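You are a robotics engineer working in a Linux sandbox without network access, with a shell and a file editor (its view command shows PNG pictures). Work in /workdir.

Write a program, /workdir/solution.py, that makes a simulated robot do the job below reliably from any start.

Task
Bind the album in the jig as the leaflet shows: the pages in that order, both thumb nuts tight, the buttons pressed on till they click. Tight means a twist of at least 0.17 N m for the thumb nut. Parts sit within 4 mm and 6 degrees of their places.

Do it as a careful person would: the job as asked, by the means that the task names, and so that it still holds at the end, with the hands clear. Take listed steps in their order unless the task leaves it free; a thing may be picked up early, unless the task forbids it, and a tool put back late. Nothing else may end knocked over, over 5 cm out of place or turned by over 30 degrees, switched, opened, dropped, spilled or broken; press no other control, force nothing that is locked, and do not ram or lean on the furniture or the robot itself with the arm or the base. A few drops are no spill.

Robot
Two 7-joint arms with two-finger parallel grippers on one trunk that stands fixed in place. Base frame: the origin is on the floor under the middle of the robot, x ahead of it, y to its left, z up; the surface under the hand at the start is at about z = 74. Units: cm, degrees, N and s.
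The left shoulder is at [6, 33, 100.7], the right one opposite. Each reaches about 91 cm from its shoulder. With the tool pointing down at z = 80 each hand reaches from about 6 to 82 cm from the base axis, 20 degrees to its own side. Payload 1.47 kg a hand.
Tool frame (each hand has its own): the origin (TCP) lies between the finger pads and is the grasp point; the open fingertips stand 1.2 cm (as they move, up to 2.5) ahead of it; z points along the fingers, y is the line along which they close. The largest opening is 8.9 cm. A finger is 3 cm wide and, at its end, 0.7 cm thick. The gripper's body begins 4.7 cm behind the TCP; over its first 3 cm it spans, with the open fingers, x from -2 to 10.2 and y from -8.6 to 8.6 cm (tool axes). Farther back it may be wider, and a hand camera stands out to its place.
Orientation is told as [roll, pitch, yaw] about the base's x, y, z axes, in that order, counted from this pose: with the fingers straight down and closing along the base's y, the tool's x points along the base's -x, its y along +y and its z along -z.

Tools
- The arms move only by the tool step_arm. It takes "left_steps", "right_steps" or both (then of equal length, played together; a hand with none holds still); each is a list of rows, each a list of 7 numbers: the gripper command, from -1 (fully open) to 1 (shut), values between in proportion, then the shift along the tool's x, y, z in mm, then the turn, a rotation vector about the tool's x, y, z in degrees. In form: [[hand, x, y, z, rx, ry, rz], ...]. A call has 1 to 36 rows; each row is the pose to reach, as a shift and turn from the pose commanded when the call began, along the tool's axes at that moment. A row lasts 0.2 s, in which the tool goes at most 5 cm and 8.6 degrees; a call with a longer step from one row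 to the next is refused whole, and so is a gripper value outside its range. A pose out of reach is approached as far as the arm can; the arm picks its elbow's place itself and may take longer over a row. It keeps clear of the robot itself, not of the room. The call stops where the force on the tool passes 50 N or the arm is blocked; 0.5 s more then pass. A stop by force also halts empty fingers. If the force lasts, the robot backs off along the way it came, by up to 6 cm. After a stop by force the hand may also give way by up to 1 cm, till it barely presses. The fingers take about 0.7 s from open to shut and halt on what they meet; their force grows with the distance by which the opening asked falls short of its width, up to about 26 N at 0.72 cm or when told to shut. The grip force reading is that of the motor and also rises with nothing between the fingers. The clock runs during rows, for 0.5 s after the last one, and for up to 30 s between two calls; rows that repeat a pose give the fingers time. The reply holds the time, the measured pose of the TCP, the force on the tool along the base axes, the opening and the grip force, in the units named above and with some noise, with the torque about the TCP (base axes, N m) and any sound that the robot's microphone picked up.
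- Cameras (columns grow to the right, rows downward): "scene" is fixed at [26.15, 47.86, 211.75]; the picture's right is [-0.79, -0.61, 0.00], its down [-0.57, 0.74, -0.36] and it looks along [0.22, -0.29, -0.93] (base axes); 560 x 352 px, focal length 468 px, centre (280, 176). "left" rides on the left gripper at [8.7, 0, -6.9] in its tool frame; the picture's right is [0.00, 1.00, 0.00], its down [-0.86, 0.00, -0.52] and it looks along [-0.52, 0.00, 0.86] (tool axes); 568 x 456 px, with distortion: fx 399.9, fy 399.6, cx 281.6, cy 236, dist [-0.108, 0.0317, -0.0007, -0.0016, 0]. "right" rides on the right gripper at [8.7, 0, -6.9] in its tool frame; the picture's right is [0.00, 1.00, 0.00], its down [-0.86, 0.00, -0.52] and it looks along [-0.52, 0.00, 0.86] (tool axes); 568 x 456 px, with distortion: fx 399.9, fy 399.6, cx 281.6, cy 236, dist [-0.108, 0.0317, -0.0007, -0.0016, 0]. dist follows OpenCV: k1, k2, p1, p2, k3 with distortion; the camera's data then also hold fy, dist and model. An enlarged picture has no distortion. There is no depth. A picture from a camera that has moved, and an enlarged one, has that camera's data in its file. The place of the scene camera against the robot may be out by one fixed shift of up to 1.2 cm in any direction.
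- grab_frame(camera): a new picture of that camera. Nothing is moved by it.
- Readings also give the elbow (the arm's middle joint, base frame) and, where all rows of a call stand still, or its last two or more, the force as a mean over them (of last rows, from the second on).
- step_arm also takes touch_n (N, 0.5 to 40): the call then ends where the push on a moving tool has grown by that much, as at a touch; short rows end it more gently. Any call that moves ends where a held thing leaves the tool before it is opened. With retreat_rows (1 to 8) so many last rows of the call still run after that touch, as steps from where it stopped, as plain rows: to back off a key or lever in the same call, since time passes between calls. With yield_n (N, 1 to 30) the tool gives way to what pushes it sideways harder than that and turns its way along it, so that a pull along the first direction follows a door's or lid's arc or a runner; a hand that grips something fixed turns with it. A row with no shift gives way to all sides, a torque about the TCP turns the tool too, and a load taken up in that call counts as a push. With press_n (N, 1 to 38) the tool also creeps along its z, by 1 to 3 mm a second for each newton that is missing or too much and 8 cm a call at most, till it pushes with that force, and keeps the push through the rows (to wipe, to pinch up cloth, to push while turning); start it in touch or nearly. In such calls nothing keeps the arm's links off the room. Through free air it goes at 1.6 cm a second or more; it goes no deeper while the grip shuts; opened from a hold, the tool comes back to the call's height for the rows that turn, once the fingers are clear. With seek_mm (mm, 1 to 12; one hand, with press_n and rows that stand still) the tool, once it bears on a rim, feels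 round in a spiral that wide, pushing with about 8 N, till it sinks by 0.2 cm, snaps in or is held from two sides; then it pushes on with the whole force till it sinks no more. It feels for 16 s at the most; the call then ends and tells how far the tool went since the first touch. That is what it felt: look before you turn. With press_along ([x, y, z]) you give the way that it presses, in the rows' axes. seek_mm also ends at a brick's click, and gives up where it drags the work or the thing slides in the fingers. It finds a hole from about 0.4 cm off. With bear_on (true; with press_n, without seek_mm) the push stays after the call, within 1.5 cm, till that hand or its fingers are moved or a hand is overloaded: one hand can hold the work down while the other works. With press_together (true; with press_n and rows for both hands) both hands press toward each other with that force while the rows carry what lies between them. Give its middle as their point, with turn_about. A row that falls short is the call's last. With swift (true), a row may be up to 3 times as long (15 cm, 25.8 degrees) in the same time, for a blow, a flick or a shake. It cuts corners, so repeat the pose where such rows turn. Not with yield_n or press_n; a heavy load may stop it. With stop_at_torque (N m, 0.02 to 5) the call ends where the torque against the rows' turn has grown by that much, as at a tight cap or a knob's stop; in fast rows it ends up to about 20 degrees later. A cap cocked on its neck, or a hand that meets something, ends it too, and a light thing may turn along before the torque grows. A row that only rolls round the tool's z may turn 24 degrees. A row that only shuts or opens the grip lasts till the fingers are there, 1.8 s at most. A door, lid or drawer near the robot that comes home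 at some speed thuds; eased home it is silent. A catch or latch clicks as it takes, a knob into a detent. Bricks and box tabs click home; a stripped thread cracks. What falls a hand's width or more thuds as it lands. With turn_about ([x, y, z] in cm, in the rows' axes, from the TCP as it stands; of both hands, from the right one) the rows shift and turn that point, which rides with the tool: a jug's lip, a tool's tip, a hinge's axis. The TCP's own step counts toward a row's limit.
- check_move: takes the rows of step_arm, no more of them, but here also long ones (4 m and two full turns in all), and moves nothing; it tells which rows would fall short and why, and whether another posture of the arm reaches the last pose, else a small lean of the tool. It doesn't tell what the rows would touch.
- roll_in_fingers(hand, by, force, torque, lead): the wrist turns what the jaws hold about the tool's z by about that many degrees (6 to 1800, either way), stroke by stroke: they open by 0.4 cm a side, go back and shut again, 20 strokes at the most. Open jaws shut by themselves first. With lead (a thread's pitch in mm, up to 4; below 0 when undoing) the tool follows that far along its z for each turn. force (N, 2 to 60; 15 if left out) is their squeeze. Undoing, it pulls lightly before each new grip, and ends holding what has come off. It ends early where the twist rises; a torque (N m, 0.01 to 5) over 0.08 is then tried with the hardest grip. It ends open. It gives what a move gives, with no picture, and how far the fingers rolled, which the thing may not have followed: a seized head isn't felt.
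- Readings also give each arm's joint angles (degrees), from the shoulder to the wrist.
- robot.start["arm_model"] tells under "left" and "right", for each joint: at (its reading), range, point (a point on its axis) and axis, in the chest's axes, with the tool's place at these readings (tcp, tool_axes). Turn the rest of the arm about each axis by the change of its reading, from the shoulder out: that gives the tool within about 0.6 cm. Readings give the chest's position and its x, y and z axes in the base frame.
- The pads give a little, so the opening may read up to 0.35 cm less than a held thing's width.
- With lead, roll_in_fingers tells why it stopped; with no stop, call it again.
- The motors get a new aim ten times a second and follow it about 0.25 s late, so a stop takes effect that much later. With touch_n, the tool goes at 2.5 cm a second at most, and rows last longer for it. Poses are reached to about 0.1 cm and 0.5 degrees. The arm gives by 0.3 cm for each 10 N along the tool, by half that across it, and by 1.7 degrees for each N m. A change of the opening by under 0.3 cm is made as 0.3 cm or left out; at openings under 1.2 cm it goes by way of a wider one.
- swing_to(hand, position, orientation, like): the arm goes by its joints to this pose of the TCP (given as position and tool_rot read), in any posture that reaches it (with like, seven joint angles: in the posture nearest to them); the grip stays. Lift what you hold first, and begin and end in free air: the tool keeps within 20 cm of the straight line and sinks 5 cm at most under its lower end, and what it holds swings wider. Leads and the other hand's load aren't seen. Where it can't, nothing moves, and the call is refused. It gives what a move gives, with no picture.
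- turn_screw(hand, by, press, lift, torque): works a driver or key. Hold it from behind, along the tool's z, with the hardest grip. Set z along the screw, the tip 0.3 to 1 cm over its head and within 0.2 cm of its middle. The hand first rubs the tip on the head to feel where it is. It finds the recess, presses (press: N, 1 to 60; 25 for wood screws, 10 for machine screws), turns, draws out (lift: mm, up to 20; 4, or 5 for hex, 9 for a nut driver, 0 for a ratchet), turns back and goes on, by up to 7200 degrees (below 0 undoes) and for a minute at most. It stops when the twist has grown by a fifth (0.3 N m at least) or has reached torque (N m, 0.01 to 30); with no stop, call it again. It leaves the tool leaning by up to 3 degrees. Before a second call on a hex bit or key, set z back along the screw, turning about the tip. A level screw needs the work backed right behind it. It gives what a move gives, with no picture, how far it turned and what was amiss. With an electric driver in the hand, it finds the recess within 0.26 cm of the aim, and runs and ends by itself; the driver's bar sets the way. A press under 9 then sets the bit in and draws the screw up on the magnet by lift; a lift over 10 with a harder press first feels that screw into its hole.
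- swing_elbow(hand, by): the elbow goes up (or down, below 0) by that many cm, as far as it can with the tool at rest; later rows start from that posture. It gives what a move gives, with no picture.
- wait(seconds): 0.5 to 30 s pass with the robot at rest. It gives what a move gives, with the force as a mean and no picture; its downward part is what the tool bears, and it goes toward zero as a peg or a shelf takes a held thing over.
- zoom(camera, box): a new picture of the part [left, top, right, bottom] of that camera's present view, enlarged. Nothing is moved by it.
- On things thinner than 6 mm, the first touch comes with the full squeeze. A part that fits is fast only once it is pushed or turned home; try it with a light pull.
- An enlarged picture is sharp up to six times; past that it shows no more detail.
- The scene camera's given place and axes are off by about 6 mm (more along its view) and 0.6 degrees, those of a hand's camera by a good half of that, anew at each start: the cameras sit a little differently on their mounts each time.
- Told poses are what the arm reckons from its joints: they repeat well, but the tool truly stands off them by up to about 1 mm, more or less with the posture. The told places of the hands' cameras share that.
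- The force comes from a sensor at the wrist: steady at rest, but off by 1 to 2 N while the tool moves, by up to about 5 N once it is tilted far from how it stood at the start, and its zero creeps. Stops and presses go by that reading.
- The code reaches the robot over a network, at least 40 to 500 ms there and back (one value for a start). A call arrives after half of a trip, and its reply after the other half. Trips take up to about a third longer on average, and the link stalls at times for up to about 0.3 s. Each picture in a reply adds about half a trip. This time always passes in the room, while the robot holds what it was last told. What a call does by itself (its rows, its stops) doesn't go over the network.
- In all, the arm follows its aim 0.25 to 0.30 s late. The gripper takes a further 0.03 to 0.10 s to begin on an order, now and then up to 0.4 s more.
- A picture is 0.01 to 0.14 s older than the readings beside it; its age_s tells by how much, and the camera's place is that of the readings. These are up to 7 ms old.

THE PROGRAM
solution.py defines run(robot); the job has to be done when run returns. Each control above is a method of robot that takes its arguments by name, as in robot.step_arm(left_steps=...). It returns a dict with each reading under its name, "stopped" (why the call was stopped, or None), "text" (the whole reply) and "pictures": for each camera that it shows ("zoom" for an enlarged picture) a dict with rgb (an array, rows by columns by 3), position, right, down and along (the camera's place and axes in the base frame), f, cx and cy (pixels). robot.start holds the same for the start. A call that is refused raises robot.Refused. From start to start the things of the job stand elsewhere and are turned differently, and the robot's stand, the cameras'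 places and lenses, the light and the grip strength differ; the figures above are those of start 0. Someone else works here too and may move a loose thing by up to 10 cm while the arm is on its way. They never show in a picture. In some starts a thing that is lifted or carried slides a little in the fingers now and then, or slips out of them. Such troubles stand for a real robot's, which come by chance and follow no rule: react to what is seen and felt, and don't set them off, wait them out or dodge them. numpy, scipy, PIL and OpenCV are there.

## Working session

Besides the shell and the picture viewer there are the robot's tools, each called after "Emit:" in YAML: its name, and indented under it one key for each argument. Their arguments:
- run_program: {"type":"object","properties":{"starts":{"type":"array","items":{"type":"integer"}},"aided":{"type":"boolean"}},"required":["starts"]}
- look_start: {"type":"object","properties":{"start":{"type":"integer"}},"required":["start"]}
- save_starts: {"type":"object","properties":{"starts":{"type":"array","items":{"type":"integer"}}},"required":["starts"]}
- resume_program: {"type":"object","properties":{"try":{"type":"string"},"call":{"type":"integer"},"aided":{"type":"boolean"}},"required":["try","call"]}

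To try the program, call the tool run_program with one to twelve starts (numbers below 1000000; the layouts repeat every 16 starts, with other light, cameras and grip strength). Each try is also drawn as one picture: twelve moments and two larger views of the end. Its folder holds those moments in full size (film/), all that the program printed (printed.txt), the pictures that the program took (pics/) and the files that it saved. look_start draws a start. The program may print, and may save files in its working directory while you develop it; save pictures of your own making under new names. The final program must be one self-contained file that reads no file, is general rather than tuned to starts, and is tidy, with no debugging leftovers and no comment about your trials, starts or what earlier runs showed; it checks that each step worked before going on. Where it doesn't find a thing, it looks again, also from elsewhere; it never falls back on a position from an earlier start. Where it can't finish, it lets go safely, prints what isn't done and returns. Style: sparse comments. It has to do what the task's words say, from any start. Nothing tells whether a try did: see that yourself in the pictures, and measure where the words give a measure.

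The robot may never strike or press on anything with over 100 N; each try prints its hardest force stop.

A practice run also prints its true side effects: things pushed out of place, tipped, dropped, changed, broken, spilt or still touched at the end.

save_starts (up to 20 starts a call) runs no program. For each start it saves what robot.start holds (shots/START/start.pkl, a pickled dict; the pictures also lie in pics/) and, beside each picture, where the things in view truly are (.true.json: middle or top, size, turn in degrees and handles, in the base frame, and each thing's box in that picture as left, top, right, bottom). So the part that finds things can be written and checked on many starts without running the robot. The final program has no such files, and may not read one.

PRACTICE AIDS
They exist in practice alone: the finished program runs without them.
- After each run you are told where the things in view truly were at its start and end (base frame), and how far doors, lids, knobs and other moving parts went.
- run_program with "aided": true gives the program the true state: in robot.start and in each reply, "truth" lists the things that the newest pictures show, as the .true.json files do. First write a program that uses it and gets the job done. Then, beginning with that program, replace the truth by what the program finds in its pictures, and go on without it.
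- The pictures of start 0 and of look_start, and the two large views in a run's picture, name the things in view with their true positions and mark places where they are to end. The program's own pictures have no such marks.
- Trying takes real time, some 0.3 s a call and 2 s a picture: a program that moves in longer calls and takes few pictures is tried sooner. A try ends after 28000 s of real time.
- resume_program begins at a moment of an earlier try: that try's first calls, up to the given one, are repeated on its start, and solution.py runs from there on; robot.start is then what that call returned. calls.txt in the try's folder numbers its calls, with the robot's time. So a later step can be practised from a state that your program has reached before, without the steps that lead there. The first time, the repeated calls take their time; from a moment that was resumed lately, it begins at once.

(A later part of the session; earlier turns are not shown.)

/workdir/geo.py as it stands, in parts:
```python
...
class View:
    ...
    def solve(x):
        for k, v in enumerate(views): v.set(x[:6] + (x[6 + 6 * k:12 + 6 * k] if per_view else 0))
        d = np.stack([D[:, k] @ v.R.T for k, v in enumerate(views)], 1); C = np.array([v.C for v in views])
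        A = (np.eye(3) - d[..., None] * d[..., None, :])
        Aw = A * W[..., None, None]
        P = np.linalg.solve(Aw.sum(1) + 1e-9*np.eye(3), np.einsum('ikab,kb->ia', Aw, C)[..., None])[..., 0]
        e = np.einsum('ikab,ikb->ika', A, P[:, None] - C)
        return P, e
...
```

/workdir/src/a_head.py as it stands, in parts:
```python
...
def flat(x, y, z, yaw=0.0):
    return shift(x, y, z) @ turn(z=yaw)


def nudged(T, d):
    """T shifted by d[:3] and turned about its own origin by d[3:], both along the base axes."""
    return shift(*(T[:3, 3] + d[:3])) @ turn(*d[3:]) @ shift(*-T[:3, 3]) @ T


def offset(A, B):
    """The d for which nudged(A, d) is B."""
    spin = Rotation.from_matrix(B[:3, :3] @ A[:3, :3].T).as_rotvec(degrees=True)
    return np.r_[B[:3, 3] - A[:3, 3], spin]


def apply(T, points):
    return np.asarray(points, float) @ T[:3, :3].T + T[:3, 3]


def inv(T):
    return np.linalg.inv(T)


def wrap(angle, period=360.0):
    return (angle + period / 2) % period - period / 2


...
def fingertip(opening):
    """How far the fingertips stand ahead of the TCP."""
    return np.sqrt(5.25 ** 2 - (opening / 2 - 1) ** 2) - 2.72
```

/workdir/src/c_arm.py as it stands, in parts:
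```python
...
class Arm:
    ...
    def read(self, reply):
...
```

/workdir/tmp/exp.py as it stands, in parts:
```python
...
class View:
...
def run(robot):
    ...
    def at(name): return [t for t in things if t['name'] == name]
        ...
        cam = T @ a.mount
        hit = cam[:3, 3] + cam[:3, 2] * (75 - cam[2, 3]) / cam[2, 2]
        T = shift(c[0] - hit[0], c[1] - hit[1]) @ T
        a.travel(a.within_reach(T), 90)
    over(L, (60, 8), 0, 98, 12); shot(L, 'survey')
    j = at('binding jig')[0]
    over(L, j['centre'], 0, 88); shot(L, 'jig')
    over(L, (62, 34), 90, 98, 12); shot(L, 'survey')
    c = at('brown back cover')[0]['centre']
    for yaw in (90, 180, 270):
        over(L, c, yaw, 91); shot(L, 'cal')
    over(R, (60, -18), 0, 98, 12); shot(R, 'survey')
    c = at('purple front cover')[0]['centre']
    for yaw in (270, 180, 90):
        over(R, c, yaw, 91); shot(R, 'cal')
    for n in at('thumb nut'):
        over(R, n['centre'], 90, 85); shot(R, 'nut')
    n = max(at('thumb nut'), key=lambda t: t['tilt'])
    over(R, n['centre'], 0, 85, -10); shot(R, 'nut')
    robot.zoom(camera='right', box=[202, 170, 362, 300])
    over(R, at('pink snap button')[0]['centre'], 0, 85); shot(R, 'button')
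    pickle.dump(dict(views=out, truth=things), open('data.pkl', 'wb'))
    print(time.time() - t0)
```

View /workdir/tmp/a.png

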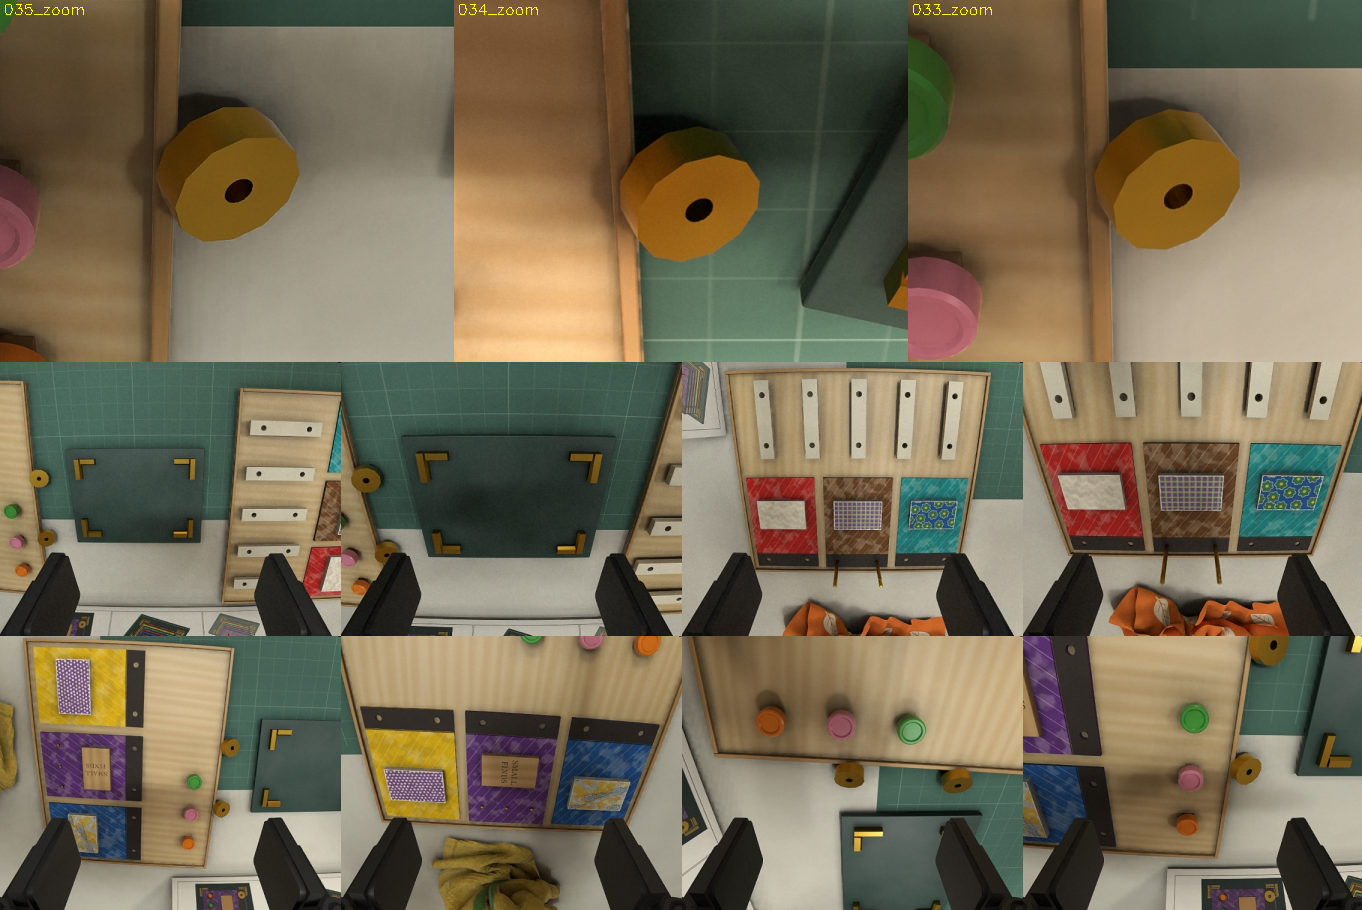

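```bash
cd /workdir; cat > src/b_vision.py <<'E'


# The kit. Each part's origin is the middle of its underside; a sheet's spine lies towards its -x.

TRAY, STAND, JIG_PLATE = 0.6, 1.2, 0.6
BLOCK = 0.7
POST_X, POST_Y, POST_TOP, POST_RADIUS = -5.9, 3.0, 6.4, 0.25
STUD_X = 4.5


def segment(a, b, pitch=0.25):
    a, b = np.array(a, float), np.array(b, float)
    length = np.linalg.norm(b - a)
    n = max(1, int(length / pitch))
    points = a + np.outer((np.arange(n) + 0.5) / n, b - a)
    return np.hstack([points, np.tile((b - a) / length, (n, 1))])


def arc(x, y, z, radius, middle=0.0, sweep=360.0, pitch=0.15):
    n = max(3, int(np.radians(sweep) * radius / pitch))
    a = np.radians(middle + sweep * ((np.arange(n) + 0.5) / n - 0.5))
    c, s = np.cos(a), np.sin(a)
    return np.column_stack([x + radius * c, y + radius * s, np.full(n, z), -s, c, np.zeros(n)])


def box(x0, x1, y0, y1, z0, z1, eye):
    """Edges of the top, and the foot of each side that the eye sees clearly."""
    corners = np.array([[x0, y0], [x1, y0], [x1, y1], [x0, y1]])
    edges = []
    for a, b in zip(corners, np.roll(corners, -1, 0)):
        edges.append(segment([*a, z1], [*b, z1]))
        outward = np.array([b[1] - a[1], a[0] - b[0]]) / np.linalg.norm(b - a)
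        if eye is not None and (eye[:2] - a) @ outward > 0.08 * (eye[2] - z1):
            edges.append(segment([*a, z0], [*b, z0]))
    return edges


def drum(x, y, radius, z0, z1, eye, pitch=0.15):
    """The outline that an upright cylinder adds to its top: two flanks and the near foot."""
    if eye is None or np.hypot(eye[0] - x, eye[1] - y) < radius + 0.05 * eye[2]:
        return []
    facing = np.degrees(np.arctan2(eye[1] - y, eye[0] - x))
    half = np.degrees(np.arccos(radius / np.hypot(eye[0] - x, eye[1] - y)))
    flanks = [(x + radius * np.cos(a), y + radius * np.sin(a)) for a in np.radians([facing - half, facing + half])]
    return [arc(x, y, z0, radius, facing, 2 * half, pitch)] + [segment([*p, z0], [*p, z1], pitch) for p in flanks]


class Part:
    """A kind of part: its edges as seen from an eye (rows of point and direction), and its colour."""
    period = 360.0

    def __init__(self, name, hue=None):
        self.name, self.hue = name, hue


class Sheet(Part):
    radius = 8.5
    patch = np.array([[x, y, 0.3] for x in np.arange(-4.2, 6.6, 0.5) for y in (-4.2, -3.9, 3.9, 4.2)])
    spine = np.array([[x, y, 0.3] for x in (-6.6, -6.0, -5.2) for y in np.arange(-2.0, 2.1, 0.5)])

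    def __init__(self, name, hue, thickness, block=(1.8, 2.1, 3.3), holes=True):
        super().__init__(name, hue)
        self.thickness, self.block, self.holes = thickness, block, holes
        self.height = thickness + BLOCK

    def edges(self, eye=None):
        t, (x, dx, dy) = self.thickness, self.block
        edges = box(-7, 7, -4.7, 4.7, 0, t, eye) + box(x - dx, x + dx, -dy, dy, t, t + BLOCK, eye)
        edges.append(segment([-4.7, -4.7, t], [-4.7, 4.7, t], 0.15))
        if self.holes and eye is not None:
            edges += [arc(POST_X, y, t, 0.325) for y in (-POST_Y, POST_Y)]
        return np.vstack(edges)

    def looks_right(self, view, T):
        hue, saturation, _ = view.colour(apply(T, self.patch))
        spine = view.colour(apply(T, self.spine))
        nearest = min(SHEETS, key=lambda sheet: abs(wrap(sheet.hue - hue)))
        return nearest is self and saturation > 0.3 and not spine[1] > 0.75 * saturation


class Spacer(Part):
    radius, height, period = 4.8, 0.7, 180.0
    patch = np.array([[x, y, 0.7] for x in np.arange(-2.2, 2.3, 0.4) for y in (-0.5, 0, 0.5)])

    def edges(self, eye=None):
        holes = [arc(x, 0, 0.7, 0.33, pitch=0.1) for x in (-POST_Y, POST_Y)]
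        return np.vstack(box(-4.7, 4.7, -0.9, 0.9, 0, 0.7, eye) + holes)

    def looks_right(self, view, T):
        _, saturation, value = view.colour(apply(T, self.patch))
        holes = [view.colour(apply(T, arc(x, 0, 0.7, 0.12)[:, :3]))[2] for x in (-POST_Y, POST_Y)]
        return saturation < 0.45 and np.fmin(*holes) < 0.8 * value


class Nut(Part):
    radius, height, period = 1.255, 1.3, 0.0

    def edges(self, eye=None):
        top = [arc(0, 0, 1.3, self.radius), arc(0, 0, 1.3, 0.275, pitch=0.08)]
        return np.vstack(top + drum(0, 0, self.radius, 0, 1.3, eye))

    def looks_right(self, view, T):
        hue, saturation, value = view.colour(apply(T, arc(0, 0, 1.3, 0.75)[:, :3]))
        hole = view.colour(apply(T, arc(0, 0, 1.3, 0.08)[:, :3]))[2]
        return abs(wrap(hue - self.hue)) < 22 and saturation > 0.45 and hole < 0.8 * value


class Button(Part):
    radius, height, period = 1.0, 0.9, 0.0

    def edges(self, eye=None):
        if eye is None:
            return arc(0, 0, 0.6, self.radius, pitch=0.1)
        facing = np.degrees(np.arctan2(eye[1], eye[0]))
        far_rim = arc(0, 0, 0.85, 0.96, facing + 180, 180, 0.1)
        return np.vstack([far_rim] + (drum(0, 0, self.radius, 0, 0.8, eye, 0.1) or [arc(0, 0, 0.8, 1.0, facing, 180, 0.1)]))

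    def looks_right(self, view, T):
        hue, saturation, _ = view.colour(apply(T, arc(0, 0, 0.85, 0.5)[:, :3]))
        return abs(wrap(hue - self.hue)) < 25 and saturation > 0.15


class Jig(Part):
    radius, period = 11.5, 180.0

    def edges(self, eye=None):
        edges = box(-9.2, 9.2, -6.9, 6.9, 0, JIG_PLATE, eye)
        for sx in (-1, 1):
            for sy in (-1, 1):
                outline = np.array([[5.1, 4.95], [5.1, 5.65], [7.95, 5.65], [7.95, 2.8], [7.25, 2.8], [7.25, 4.95], [5.1, 4.95]]) * [sx, sy]
                edges += [segment([*a, 1.45], [*b, 1.45]) for a, b in zip(outline, outline[1:])]
        return np.vstack(edges)

    def looks_right(self, view, T):
        corners = [[x * sx, y * sy, 1.45] for x, y in ((5.8, 5.35), (6.6, 5.35), (7.65, 4.6), (7.65, 3.6))
                   for sx in (-1, 1) for sy in (-1, 1)]
        hue, saturation, _ = view.colour(apply(T, corners))
        return abs(wrap(hue - self.hue)) < 25 and saturation > 0.35


BACK = Sheet('brown back cover', 22, 0.4, holes=False)
FRONT = Sheet('purple front cover', 285, 0.4, block=(-0.8, 1.9, 3.0))
PAGES = [Sheet(colour + ' page', hue, 0.2) for colour, hue in (('yellow', 48), ('teal', 178), ('red', 357), ('blue', 212))]
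SHEETS = [BACK] + PAGES + [FRONT]
SPACER, NUT, JIG = Spacer('spacer strip'), Nut('thumb nut', 42), Jig('jig', 42)
BUTTONS = [Button(colour + ' button', hue) for colour, hue in (('orange', 22), ('green', 112), ('pink', 342))]


# Seeing

def edge_field(rgb):
    """Edge directions as doubled angles; the length is near 1 on a clean edge and 0 on a plain face."""
    image = np.log(cv2.GaussianBlur(rgb, (0, 0), 0.8) + 30)
    gx, gy = (cv2.Sobel(image, cv2.CV_32F, dx, 1 - dx, scale=1 / 8) for dx in (1, 0))
    xx, yy, xy = ((a * b).sum(2) for a, b in ((gx, gx), (gy, gy), (gx, gy)))
    return (xx - yy + 2j * xy) / (xx + yy + 0.04 ** 2)


class View:
    """A hand camera's picture with the camera's pose and a mask of what the fingers leave free."""

    def __init__(self, picture, tool, mount, opening):
        self.rgb = picture['rgb'].astype(np.float32)
        self.tool, self.camera = tool, tool @ mount
        self.focal = np.array([picture['f'], picture.get('fy', picture['f'])])
        self.middle = np.array([picture['cx'], picture['cy']])
        self.dist = picture.get('dist', np.zeros(5))
        self.free = np.ones(self.rgb.shape[:2], np.uint8)
        self.free[[0, 1, -2, -1]] = self.free[:, [0, 1, -2, -1]] = 0
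        tip, y = fingertip(opening), opening / 2
        finger = [[x, y + dy, tip + dz] for x in (-1.8, 1.8) for dy, dz in ((-0.15, 0.1), (1.0, 0.1), (-0.15, -4), (2.2, -4))]
        for side in (-1, 1):
            outline = cv2.convexHull(self.project(apply(tool, np.array(finger) * [1, side, 1])).astype(np.int32))
            cv2.fillConvexPoly(self.free, outline, 0)

    def project(self, points):
        q = (points - self.camera[:3, 3]) @ self.camera[:3, :3]
        x, y = (np.clip(q[..., k] / np.maximum(q[..., 2], 0.1), -1.5, 1.5) for k in (0, 1))
        k1, k2, p1, p2, k3 = self.dist
        r = x * x + y * y
        a = 1 + r * (k1 + r * (k2 + r * k3))
        u, v = x * a + 2 * p1 * x * y + p2 * (r + 2 * x * x), y * a + p1 * (r + 2 * y * y) + 2 * p2 * x * y
        return np.stack([u, v], -1) * self.focal + self.middle

    def sample(self, image, pixels):
        maps = pixels.reshape(len(pixels), -1, 2).astype(np.float32)
        return cv2.remap(image, maps, None, cv2.INTER_LINEAR).reshape(pixels.shape[:-1] + image.shape[2:])

    def colour(self, points):
        """Hue, saturation and value of the median colour at these points; nan where none is in sight."""
        pixels = self.project(points)
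        seen = self.sample(self.free, pixels) > 0
        if not seen.any():
            return np.full(3, np.nan)
        median = np.median(self.sample(self.rgb, pixels)[seen], 0) / 255
        return cv2.cvtColor(np.float32([[median]]), cv2.COLOR_RGB2HSV)[0, 0]

    def from_above(self, xs, ys, z):
        """The picture on a level grid (rows along y), and where it is valid."""
        pixels = self.project(np.stack([*np.meshgrid(xs, ys), np.full((len(ys), len(xs)), z)], -1))
        scale = (xs[1] - xs[0]) * self.focal[0] / (self.camera[2, 3] - z)
        image = cv2.GaussianBlur(self.rgb, (0, 0), 0.3 * scale) if scale > 1.5 else self.rgb
        return self.sample(image, pixels), cv2.erode(self.sample(self.free, pixels), np.ones((5, 5), np.uint8))

    def project_edges(self, edges, T):
        points = apply(T, edges[:, :3])
        pixels = self.project(points)
        along = self.project(points + 0.01 * edges[:, 3:] @ T[:3, :3].T) - pixels
        along /= np.linalg.norm(along, axis=1, keepdims=True) + 1e-9
        return pixels, along, along[:, ::-1] * [1, -1]

    def slopes(self, pixels, across, along, steps):
        """Relative colour change across each edge, at these distances from it."""
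        grid = (pixels[:, None, None] + across[:, None, None] * steps[:, None, None]
                + along[:, None, None] * np.array([-1.2, 0, 1.2])[:, None])
        a, b = (self.sample(self.rgb, grid + s * across[:, None, None]).mean(2) for s in (-0.8, 0.8))
        free = self.sample(self.free, grid).min(2)
        return free * np.linalg.norm((a - b) / ((a + b).mean(1, keepdims=True) / 2 + 30), axis=2)

    def eye(self, T):
        return apply(inv(T), self.camera[:3, 3])

    def support(self, part, T):
        """The share of the part's visible edges that the picture bears out, and the share in sight."""
        pixels, along, across = self.project_edges(part.edges(self.eye(T)), T)
        seen = self.sample(self.free, pixels) > 0
        if seen.sum() < 8:
            return 0.0, 0.0
        steps = np.array([-0.5, 0.5])
        a, b = (self.slopes(pixels[seen], p[seen], q[seen], steps).max(1) ** 2 for p, q in ((across, along), (along, across)))
        return np.mean((a - b) / (a + b + 0.06 ** 2)), seen.mean()


def candidates(view, part, middle, radius, z, yaws=None, count=1):
    """The level poses around a point at which the part's top edges match the picture best."""
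    cell = 0.1 if part.radius < 2 else 0.2
    n = fft.next_fast_len(int(2 * (radius + part.radius) / cell) + 2)
    xs, ys = (c + (np.arange(n) - n // 2) * cell for c in middle[:2])
    edges = part.edges()
    layers = []
    for level in np.unique(edges[:, 2]):
        image, valid = view.from_above(xs, ys, z + level)
        layers.append((edges[edges[:, 2] == level], fft.fft2((edge_field(image) * valid).astype(np.complex64))))
    if yaws is None:
        yaws = np.arange(0, max(part.period, 1), 3.0)
    best, best_yaw = np.full((n, n), -1.0), np.zeros((n, n))
    for yaw in yaws:
        total = 0
        for layer, field in layers:
            spin = np.exp(1j * np.radians(yaw))
            p, t = (layer[:, 0] + 1j * layer[:, 1]) * spin / cell, (layer[:, 3] + 1j * layer[:, 4]) * spin
            template = np.zeros((n, n), np.complex64)
            np.add.at(template, (np.rint(p.imag).astype(int), np.rint(p.real).astype(int)), -t * t)
            total = total + field * fft.fft2(template).conj()
        score = fft.ifft2(total).real / len(edges)
        best_yaw[score > best] = yaw
        best = np.maximum(best, score)
    best[np.hypot(*np.meshgrid(xs - middle[0], ys - middle[1])) > radius] = -1
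    peaks = np.argwhere((best == ndimage.maximum_filter(best, int(1.2 / cell) | 1)) & (best > 0.12))
    peaks = sorted(map(tuple, peaks), key=lambda at: -best[at])[:count]
    return [flat(xs[j], ys[i], z, best_yaw[i, j]) for i, j in peaks]


def fit(views, part, T, freedom, reach=0.3):
    """Pulls the part's edges onto the pictures' edges. freedom is the spread allowed about T."""
    prior, freedom = T, np.maximum(freedom, 1e-4)
    tiny = np.diag([0.01, 0.01, 0.01, 0.1, 0.1, 0.1])
    scale = views[0].focal[0] / np.linalg.norm(views[0].eye(T))
    steps = np.arange(-12, 12.1, 0.5)
    for widths in (np.linspace(np.clip(0.6 * reach * scale, 1.5, 5), 1.5, 8), [1.5, 1.3, 1.1, 1.0, 1.0], [1.0] * 6):
        jacobian, strength = [], []
        for view in views:
            edges = part.edges(view.eye(T))
            pixels, along, across = view.project_edges(edges, T)
            moves = [((view.project(apply(nudged(T, d), edges[:, :3])) - pixels) * across).sum(1) / d.sum() for d in tiny]
            slope = view.slopes(pixels, across, along, steps) ** 2
            jacobian.append(np.column_stack(moves))
            strength.append(slope * (view.sample(view.free, pixels) > 0)[:, None])
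        J, strength = np.vstack(jacobian), np.vstack(strength)
        d, so_far = np.zeros(6), offset(prior, T)
        for width in widths:
            bell = np.exp(-0.5 * ((steps - (J @ d)[:, None]) / width) ** 2)
            pull = strength * bell
            total = pull.sum(1) + 1e-9
            weight = total / (total + 0.06 ** 2 * bell.sum(1) + 1e-9)
            d = np.linalg.solve((J.T * weight) @ J + np.diag(freedom ** -2.0),
                                J.T @ (weight * (pull @ steps) / total) - so_far / freedom ** 2)
        T = nudged(T, d)
    return T
E
cat > tmp/ld.py <<'E'
import sys,pickle,glob,time
exec(open('src/a_head.py').read()); exec(open('src/b_vision.py').read())
def load(path):
    d=pickle.load(open(path,'rb')); V=[]
    for v in d['views']:
        w=View(v['pic'],v['tool'],v['mount'],v['width']); w.tag=v['tag']; w.side=v['side']; w.raw=v; V.append(w)
    return V,d['truth']
def overlay(view,items,scale=2,crop=None):
    im=cv2.resize(view.rgb.astype(np.uint8)[:,:,::-1],None,fx=scale,fy=scale,interpolation=cv2.INTER_CUBIC)
    allp=[]
    for part,T in items:
        px=view.project(apply(T,part.edges(view.eye(T))[:,:3])); ok=view.sample(view.free,px)>0
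        for p in (px[ok]+.5)*scale-.5: cv2.circle(im,(int(p[0]*16),int(p[1]*16)),14,(255,0,255),-1,cv2.LINE_AA,4)
        allp.append(px[ok])
    if crop:
        c=(np.vstack(allp).mean(0)*scale).astype(int); im=cv2.getRectSubPix(im,crop,(float(c[0]),float(c[1])))
    return im
def tile(ims,cols,path):
    H=max(i.shape[0] for i in ims);W=max(i.shape[1] for i in ims); rows=(len(ims)+cols-1)//cols
    M=np.zeros((rows*H,cols*W,3),np.uint8)
    for k,i in enumerate(ims): M[k//cols*H:k//cols*H+i.shape[0],k%cols*W:k%cols*W+i.shape[1]]=i
    cv2.imwrite(path,M)
E
cat > tmp/t4.py <<'E'
exec(open('tmp/ld.py').read())
kinds=[(JIG,0,3),(PAGES[0],.6,8),(FRONT,.6,3),(SPACER,1.2,9),(NUT,.3,6),(BUTTONS[0],1.2,8)]
for s in (5,9):
    V,truth=load(f'runs/008_start{s}/data.pkl')
    for v in V:
        if v.tag!='survey': continue
        c=v.camera[:3,3]+v.camera[:3,2]*(75-v.camera[2,3])/v.camera[2,2]
        print('--',s,v.side)
        for part,dz,n in kinds:
            t=time.time(); out=[]
            for T in candidates(v,part,c,28,74+dz,count=n):
                T=fit([v],part,T,[.5,.5,.5,0,0,3 if part.period else 0]); q,seen=v.support(part,T)
                fam=SHEETS if part in SHEETS else BUTTONS if part in BUTTONS else [part]
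                ok=[p.name[:3] for p in fam if p.looks_right(v,T)]
                near=min(truth,key=lambda t:np.hypot(*(T[:2,3]-t['centre'][:2]))); dd=np.hypot(*(T[:2,3]-near['centre'][:2]))
                out.append('%s%.2f/%.1f%s'%(near['name'][:3]+':' if dd<1.2 else '',q,seen,'+'+','.join(ok) if ok else ''))
            print(part.name[:6],'%.1fs'%(time.time()-t),' '.join(out))
E
python3 tmp/t4.py
```

```text
-- 5 left
jig 1.0s bin:0.89/1.0+jig 0.59/1.0+jig 0.58/1.0
yellow 1.6s spa:0.34/1.0+yel 0.48/1.0+yel 0.46/1.0 0.41/1.0 0.25/1.0+yel 0.40/1.0 0.39/1.0+yel 0.49/0.8+yel
purple 1.3s spa:0.34/1.0+yel 0.47/1.0+yel 0.43/1.0+yel
spacer 0.5s spa:0.87/1.0+spa spa:0.96/1.0+spa spa:0.95/1.0+spa 0.53/1.0 0.60/1.0 0.51/1.0 0.56/1.0 0.40/1.0 0.65/0.9
thumb  0.4s thu:0.84/1.0+thu gre:0.47/1.0 0.33/1.0 0.29/1.0 0.21/1.0 0.39/1.0
orange 0.3s gre:0.88/1.0+gre pin:0.62/1.0+pin 0.88/1.0+ora 0.43/1.0+ora 0.39/1.0+ora 0.58/1.0+ora 0.88/1.0+ora 0.66/1.0+ora
-- 5 left
jig 0.8s 0.47/1.0 0.48/1.0 0.47/1.0
yellow 1.6s red:0.90/1.0+red bro:0.86/1.0+bro tea:0.92/0.9+tea red:0.64/1.0+bro bro:0.63/1.0 0.60/1.0+bro 0.67/0.9 0.49/0.9+bro
purple 1.2s bro:0.66/1.0+bro red:0.67/1.0+red 0.48/1.0+red
spacer 0.5s spa:0.85/1.0+spa spa:0.98/1.0+spa spa:0.97/1.0+spa spa:0.95/1.0+spa spa:0.97/1.0+spa 0.67/0.9 0.46/1.0 0.52/1.0+spa 0.73/0.7
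thumb  0.3s 0.26/1.0 0.32/1.0 0.33/1.0 0.34/1.0 0.16/1.0 0.29/1.0
orange 0.3s 0.46/1.0+ora 0.45/1.0+ora 0.44/1.0+ora 0.62/1.0+ora 0.62/1.0 0.42/1.0+ora 0.42/1.0 0.49/1.0+ora
-- 5 right
jig 0.8s bin:0.91/0.6+jig 0.45/1.0+jig 0.38/1.0+jig
yellow 1.6s yel:0.92/1.0+yel pur:0.73/1.0+pur yel:0.65/1.0+yel blu:0.92/0.8+blu 0.41/1.0+yel 0.54/1.0 0.51/1.0+yel 0.41/1.0+yel
purple 1.4s pur:0.91/1.0+pur yel:0.70/1.0+yel 0.62/1.0+bro
spacer 0.6s 0.71/1.0 0.72/1.0 0.63/1.0 0.56/1.0 0.54/1.0 0.67/1.0 0.60/1.0 0.63/1.0 0.68/1.0
thumb  0.3s thu:0.57/1.0+thu thu:0.60/1.0 0.69/1.0 0.55/1.0 0.42/1.0 0.31/1.0
orange 0.3s gre:0.95/1.0+gre 0.90/1.0+ora pin:0.73/1.0+pin 0.82/1.0+ora 0.78/1.0+ora 0.46/1.0+ora 0.48/1.0 0.57/1.0+ora
-- 9 left
jig 0.9s bin:0.89/1.0+jig 0.29/1.0 0.61/0.6
yellow 1.6s 0.52/0.9 0.48/0.9+yel 0.43/0.9+yel spa:0.46/0.9+yel 0.48/0.9 0.46/1.0 0.30/1.0 spa:0.49/1.0+yel
purple 1.3s 0.58/0.9 0.55/0.9 spa:0.52/1.0+yel
spacer 0.5s spa:0.92/1.0+spa spa:0.94/0.9+spa 0.61/1.0 spa:0.95/0.7+spa spa:0.54/1.0+spa spa:0.89/0.7+spa spa:0.54/1.0+spa 0.55/1.0+spa spa:0.53/1.0+spa
thumb  0.3s thu:0.89/1.0+thu thu:0.88/1.0+thu gre:0.55/1.0 thu:0.70/1.0+thu 0.47/1.0 0.43/1.0
orange 0.3s gre:0.89/1.0+gre 0.94/1.0+ora 0.93/1.0+ora 0.94/1.0+ora thu:0.55/1.0+ora 0.65/1.0 0.29/1.0+ora 0.49/1.0
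-- 9 left
jig 0.8s spa:0.36/1.0 0.49/1.0 spa:0.39/1.0
yellow 1.5s bro:0.85/1.0+bro red:0.89/1.0+red 0.64/1.0+bro bro:0.61/1.0+bro 0.63/1.0 tea:0.92/0.8+tea 0.50/1.0+bro 0.54/1.0+red
purple 1.3s bro:0.63/1.0+bro red:0.69/1.0+red 0.46/1.0+red
spacer 0.5s spa:0.97/1.0+spa spa:0.92/1.0+spa spa:0.96/1.0+spa spa:0.95/1.0+spa spa:0.94/1.0+spa 0.66/1.0 0.52/1.0+spa 0.42/1.0 0.60/1.0
thumb  0.4s 0.35/1.0 0.35/1.0 0.37/1.0 0.47/1.0 0.32/1.0 0.34/1.0
orange 0.3s 0.47/1.0+ora 0.61/1.0+ora 0.51/1.0 0.65/1.0+ora 0.52/1.0 0.49/1.0+ora 0.57/1.0 0.51/1.0
-- 9 right
jig 0.9s 0.40/1.0+jig 0.39/1.0+jig thu:0.43/1.0
yellow 1.8s yel:0.91/1.0+yel blu:0.92/0.9+blu pur:0.71/1.0+pur yel:0.63/1.0+bro 0.53/1.0 0.52/0.9 0.44/1.0+yel 0.46/1.0+yel
purple 1.8s pur:0.92/1.0+pur yel:0.68/1.0+yel pur:0.51/1.0
spacer 0.6s 0.76/1.0 0.78/1.0 0.56/1.0 0.51/1.0+spa 0.70/1.0 0.47/1.0+spa 0.72/1.0 0.63/1.0 0.36/1.0
thumb  0.3s thu:0.90/1.0 thu:0.91/1.0+thu gre:0.65/1.0 0.58/1.0 0.42/1.0 0.46/1.0
orange 0.3s gre:0.92/1.0+gre 0.89/1.0+ora 0.68/1.0+pin 0.61/1.0 0.59/1.0+ora 0.55/1.0+ora 0.59/1.0+ora 0.56/1.0+ora
```

```bash
cd /workdir; cat > tmp/t5.py <<'E'
exec(open('tmp/ld.py').read())
ims=[]
for s in (5,9,11,0):
    V,truth=load(f'runs/008_start{s}/data.pkl')
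    for v in V:
        if v.tag!='survey': continue
        c=v.camera[:3,3]+v.camera[:3,2]*(75-v.camera[2,3])/v.camera[2,2]
        for part,dz,n in [(NUT,.3,6),(BUTTONS[0],1.2,8)]:
            for T in candidates(v,part,c,28,74+dz,count=n):
                T=fit([v],part,T,[.5,.5,.3,0,0,0]); q,seen=v.support(part,T)
                if q<.55: continue
                h,sa,va=v.colour(apply(T,arc(0,0,part.height,.6)[:,:3]))
                px=v.project(apply(T,[[0,0,.6]]))[0]
                im=cv2.resize(cv2.getRectSubPix(v.rgb,(50,50),tuple(px)).astype(np.uint8)[:,:,::-1],None,fx=2,fy=2,interpolation=cv2.INTER_CUBIC)
                cv2.putText(im,'%s %.2f'%(part.name[0],q),(0,10),0,.4,(255,255,255),1); cv2.putText(im,'%.0f %.2f %.2f'%(h,sa,va),(0,96),0,.38,(255,255,255),1)
                ims.append(im)
tile(ims,14,'tmp/a.png')
E
python3 tmp/t5.py
```

```text
(no output)
```

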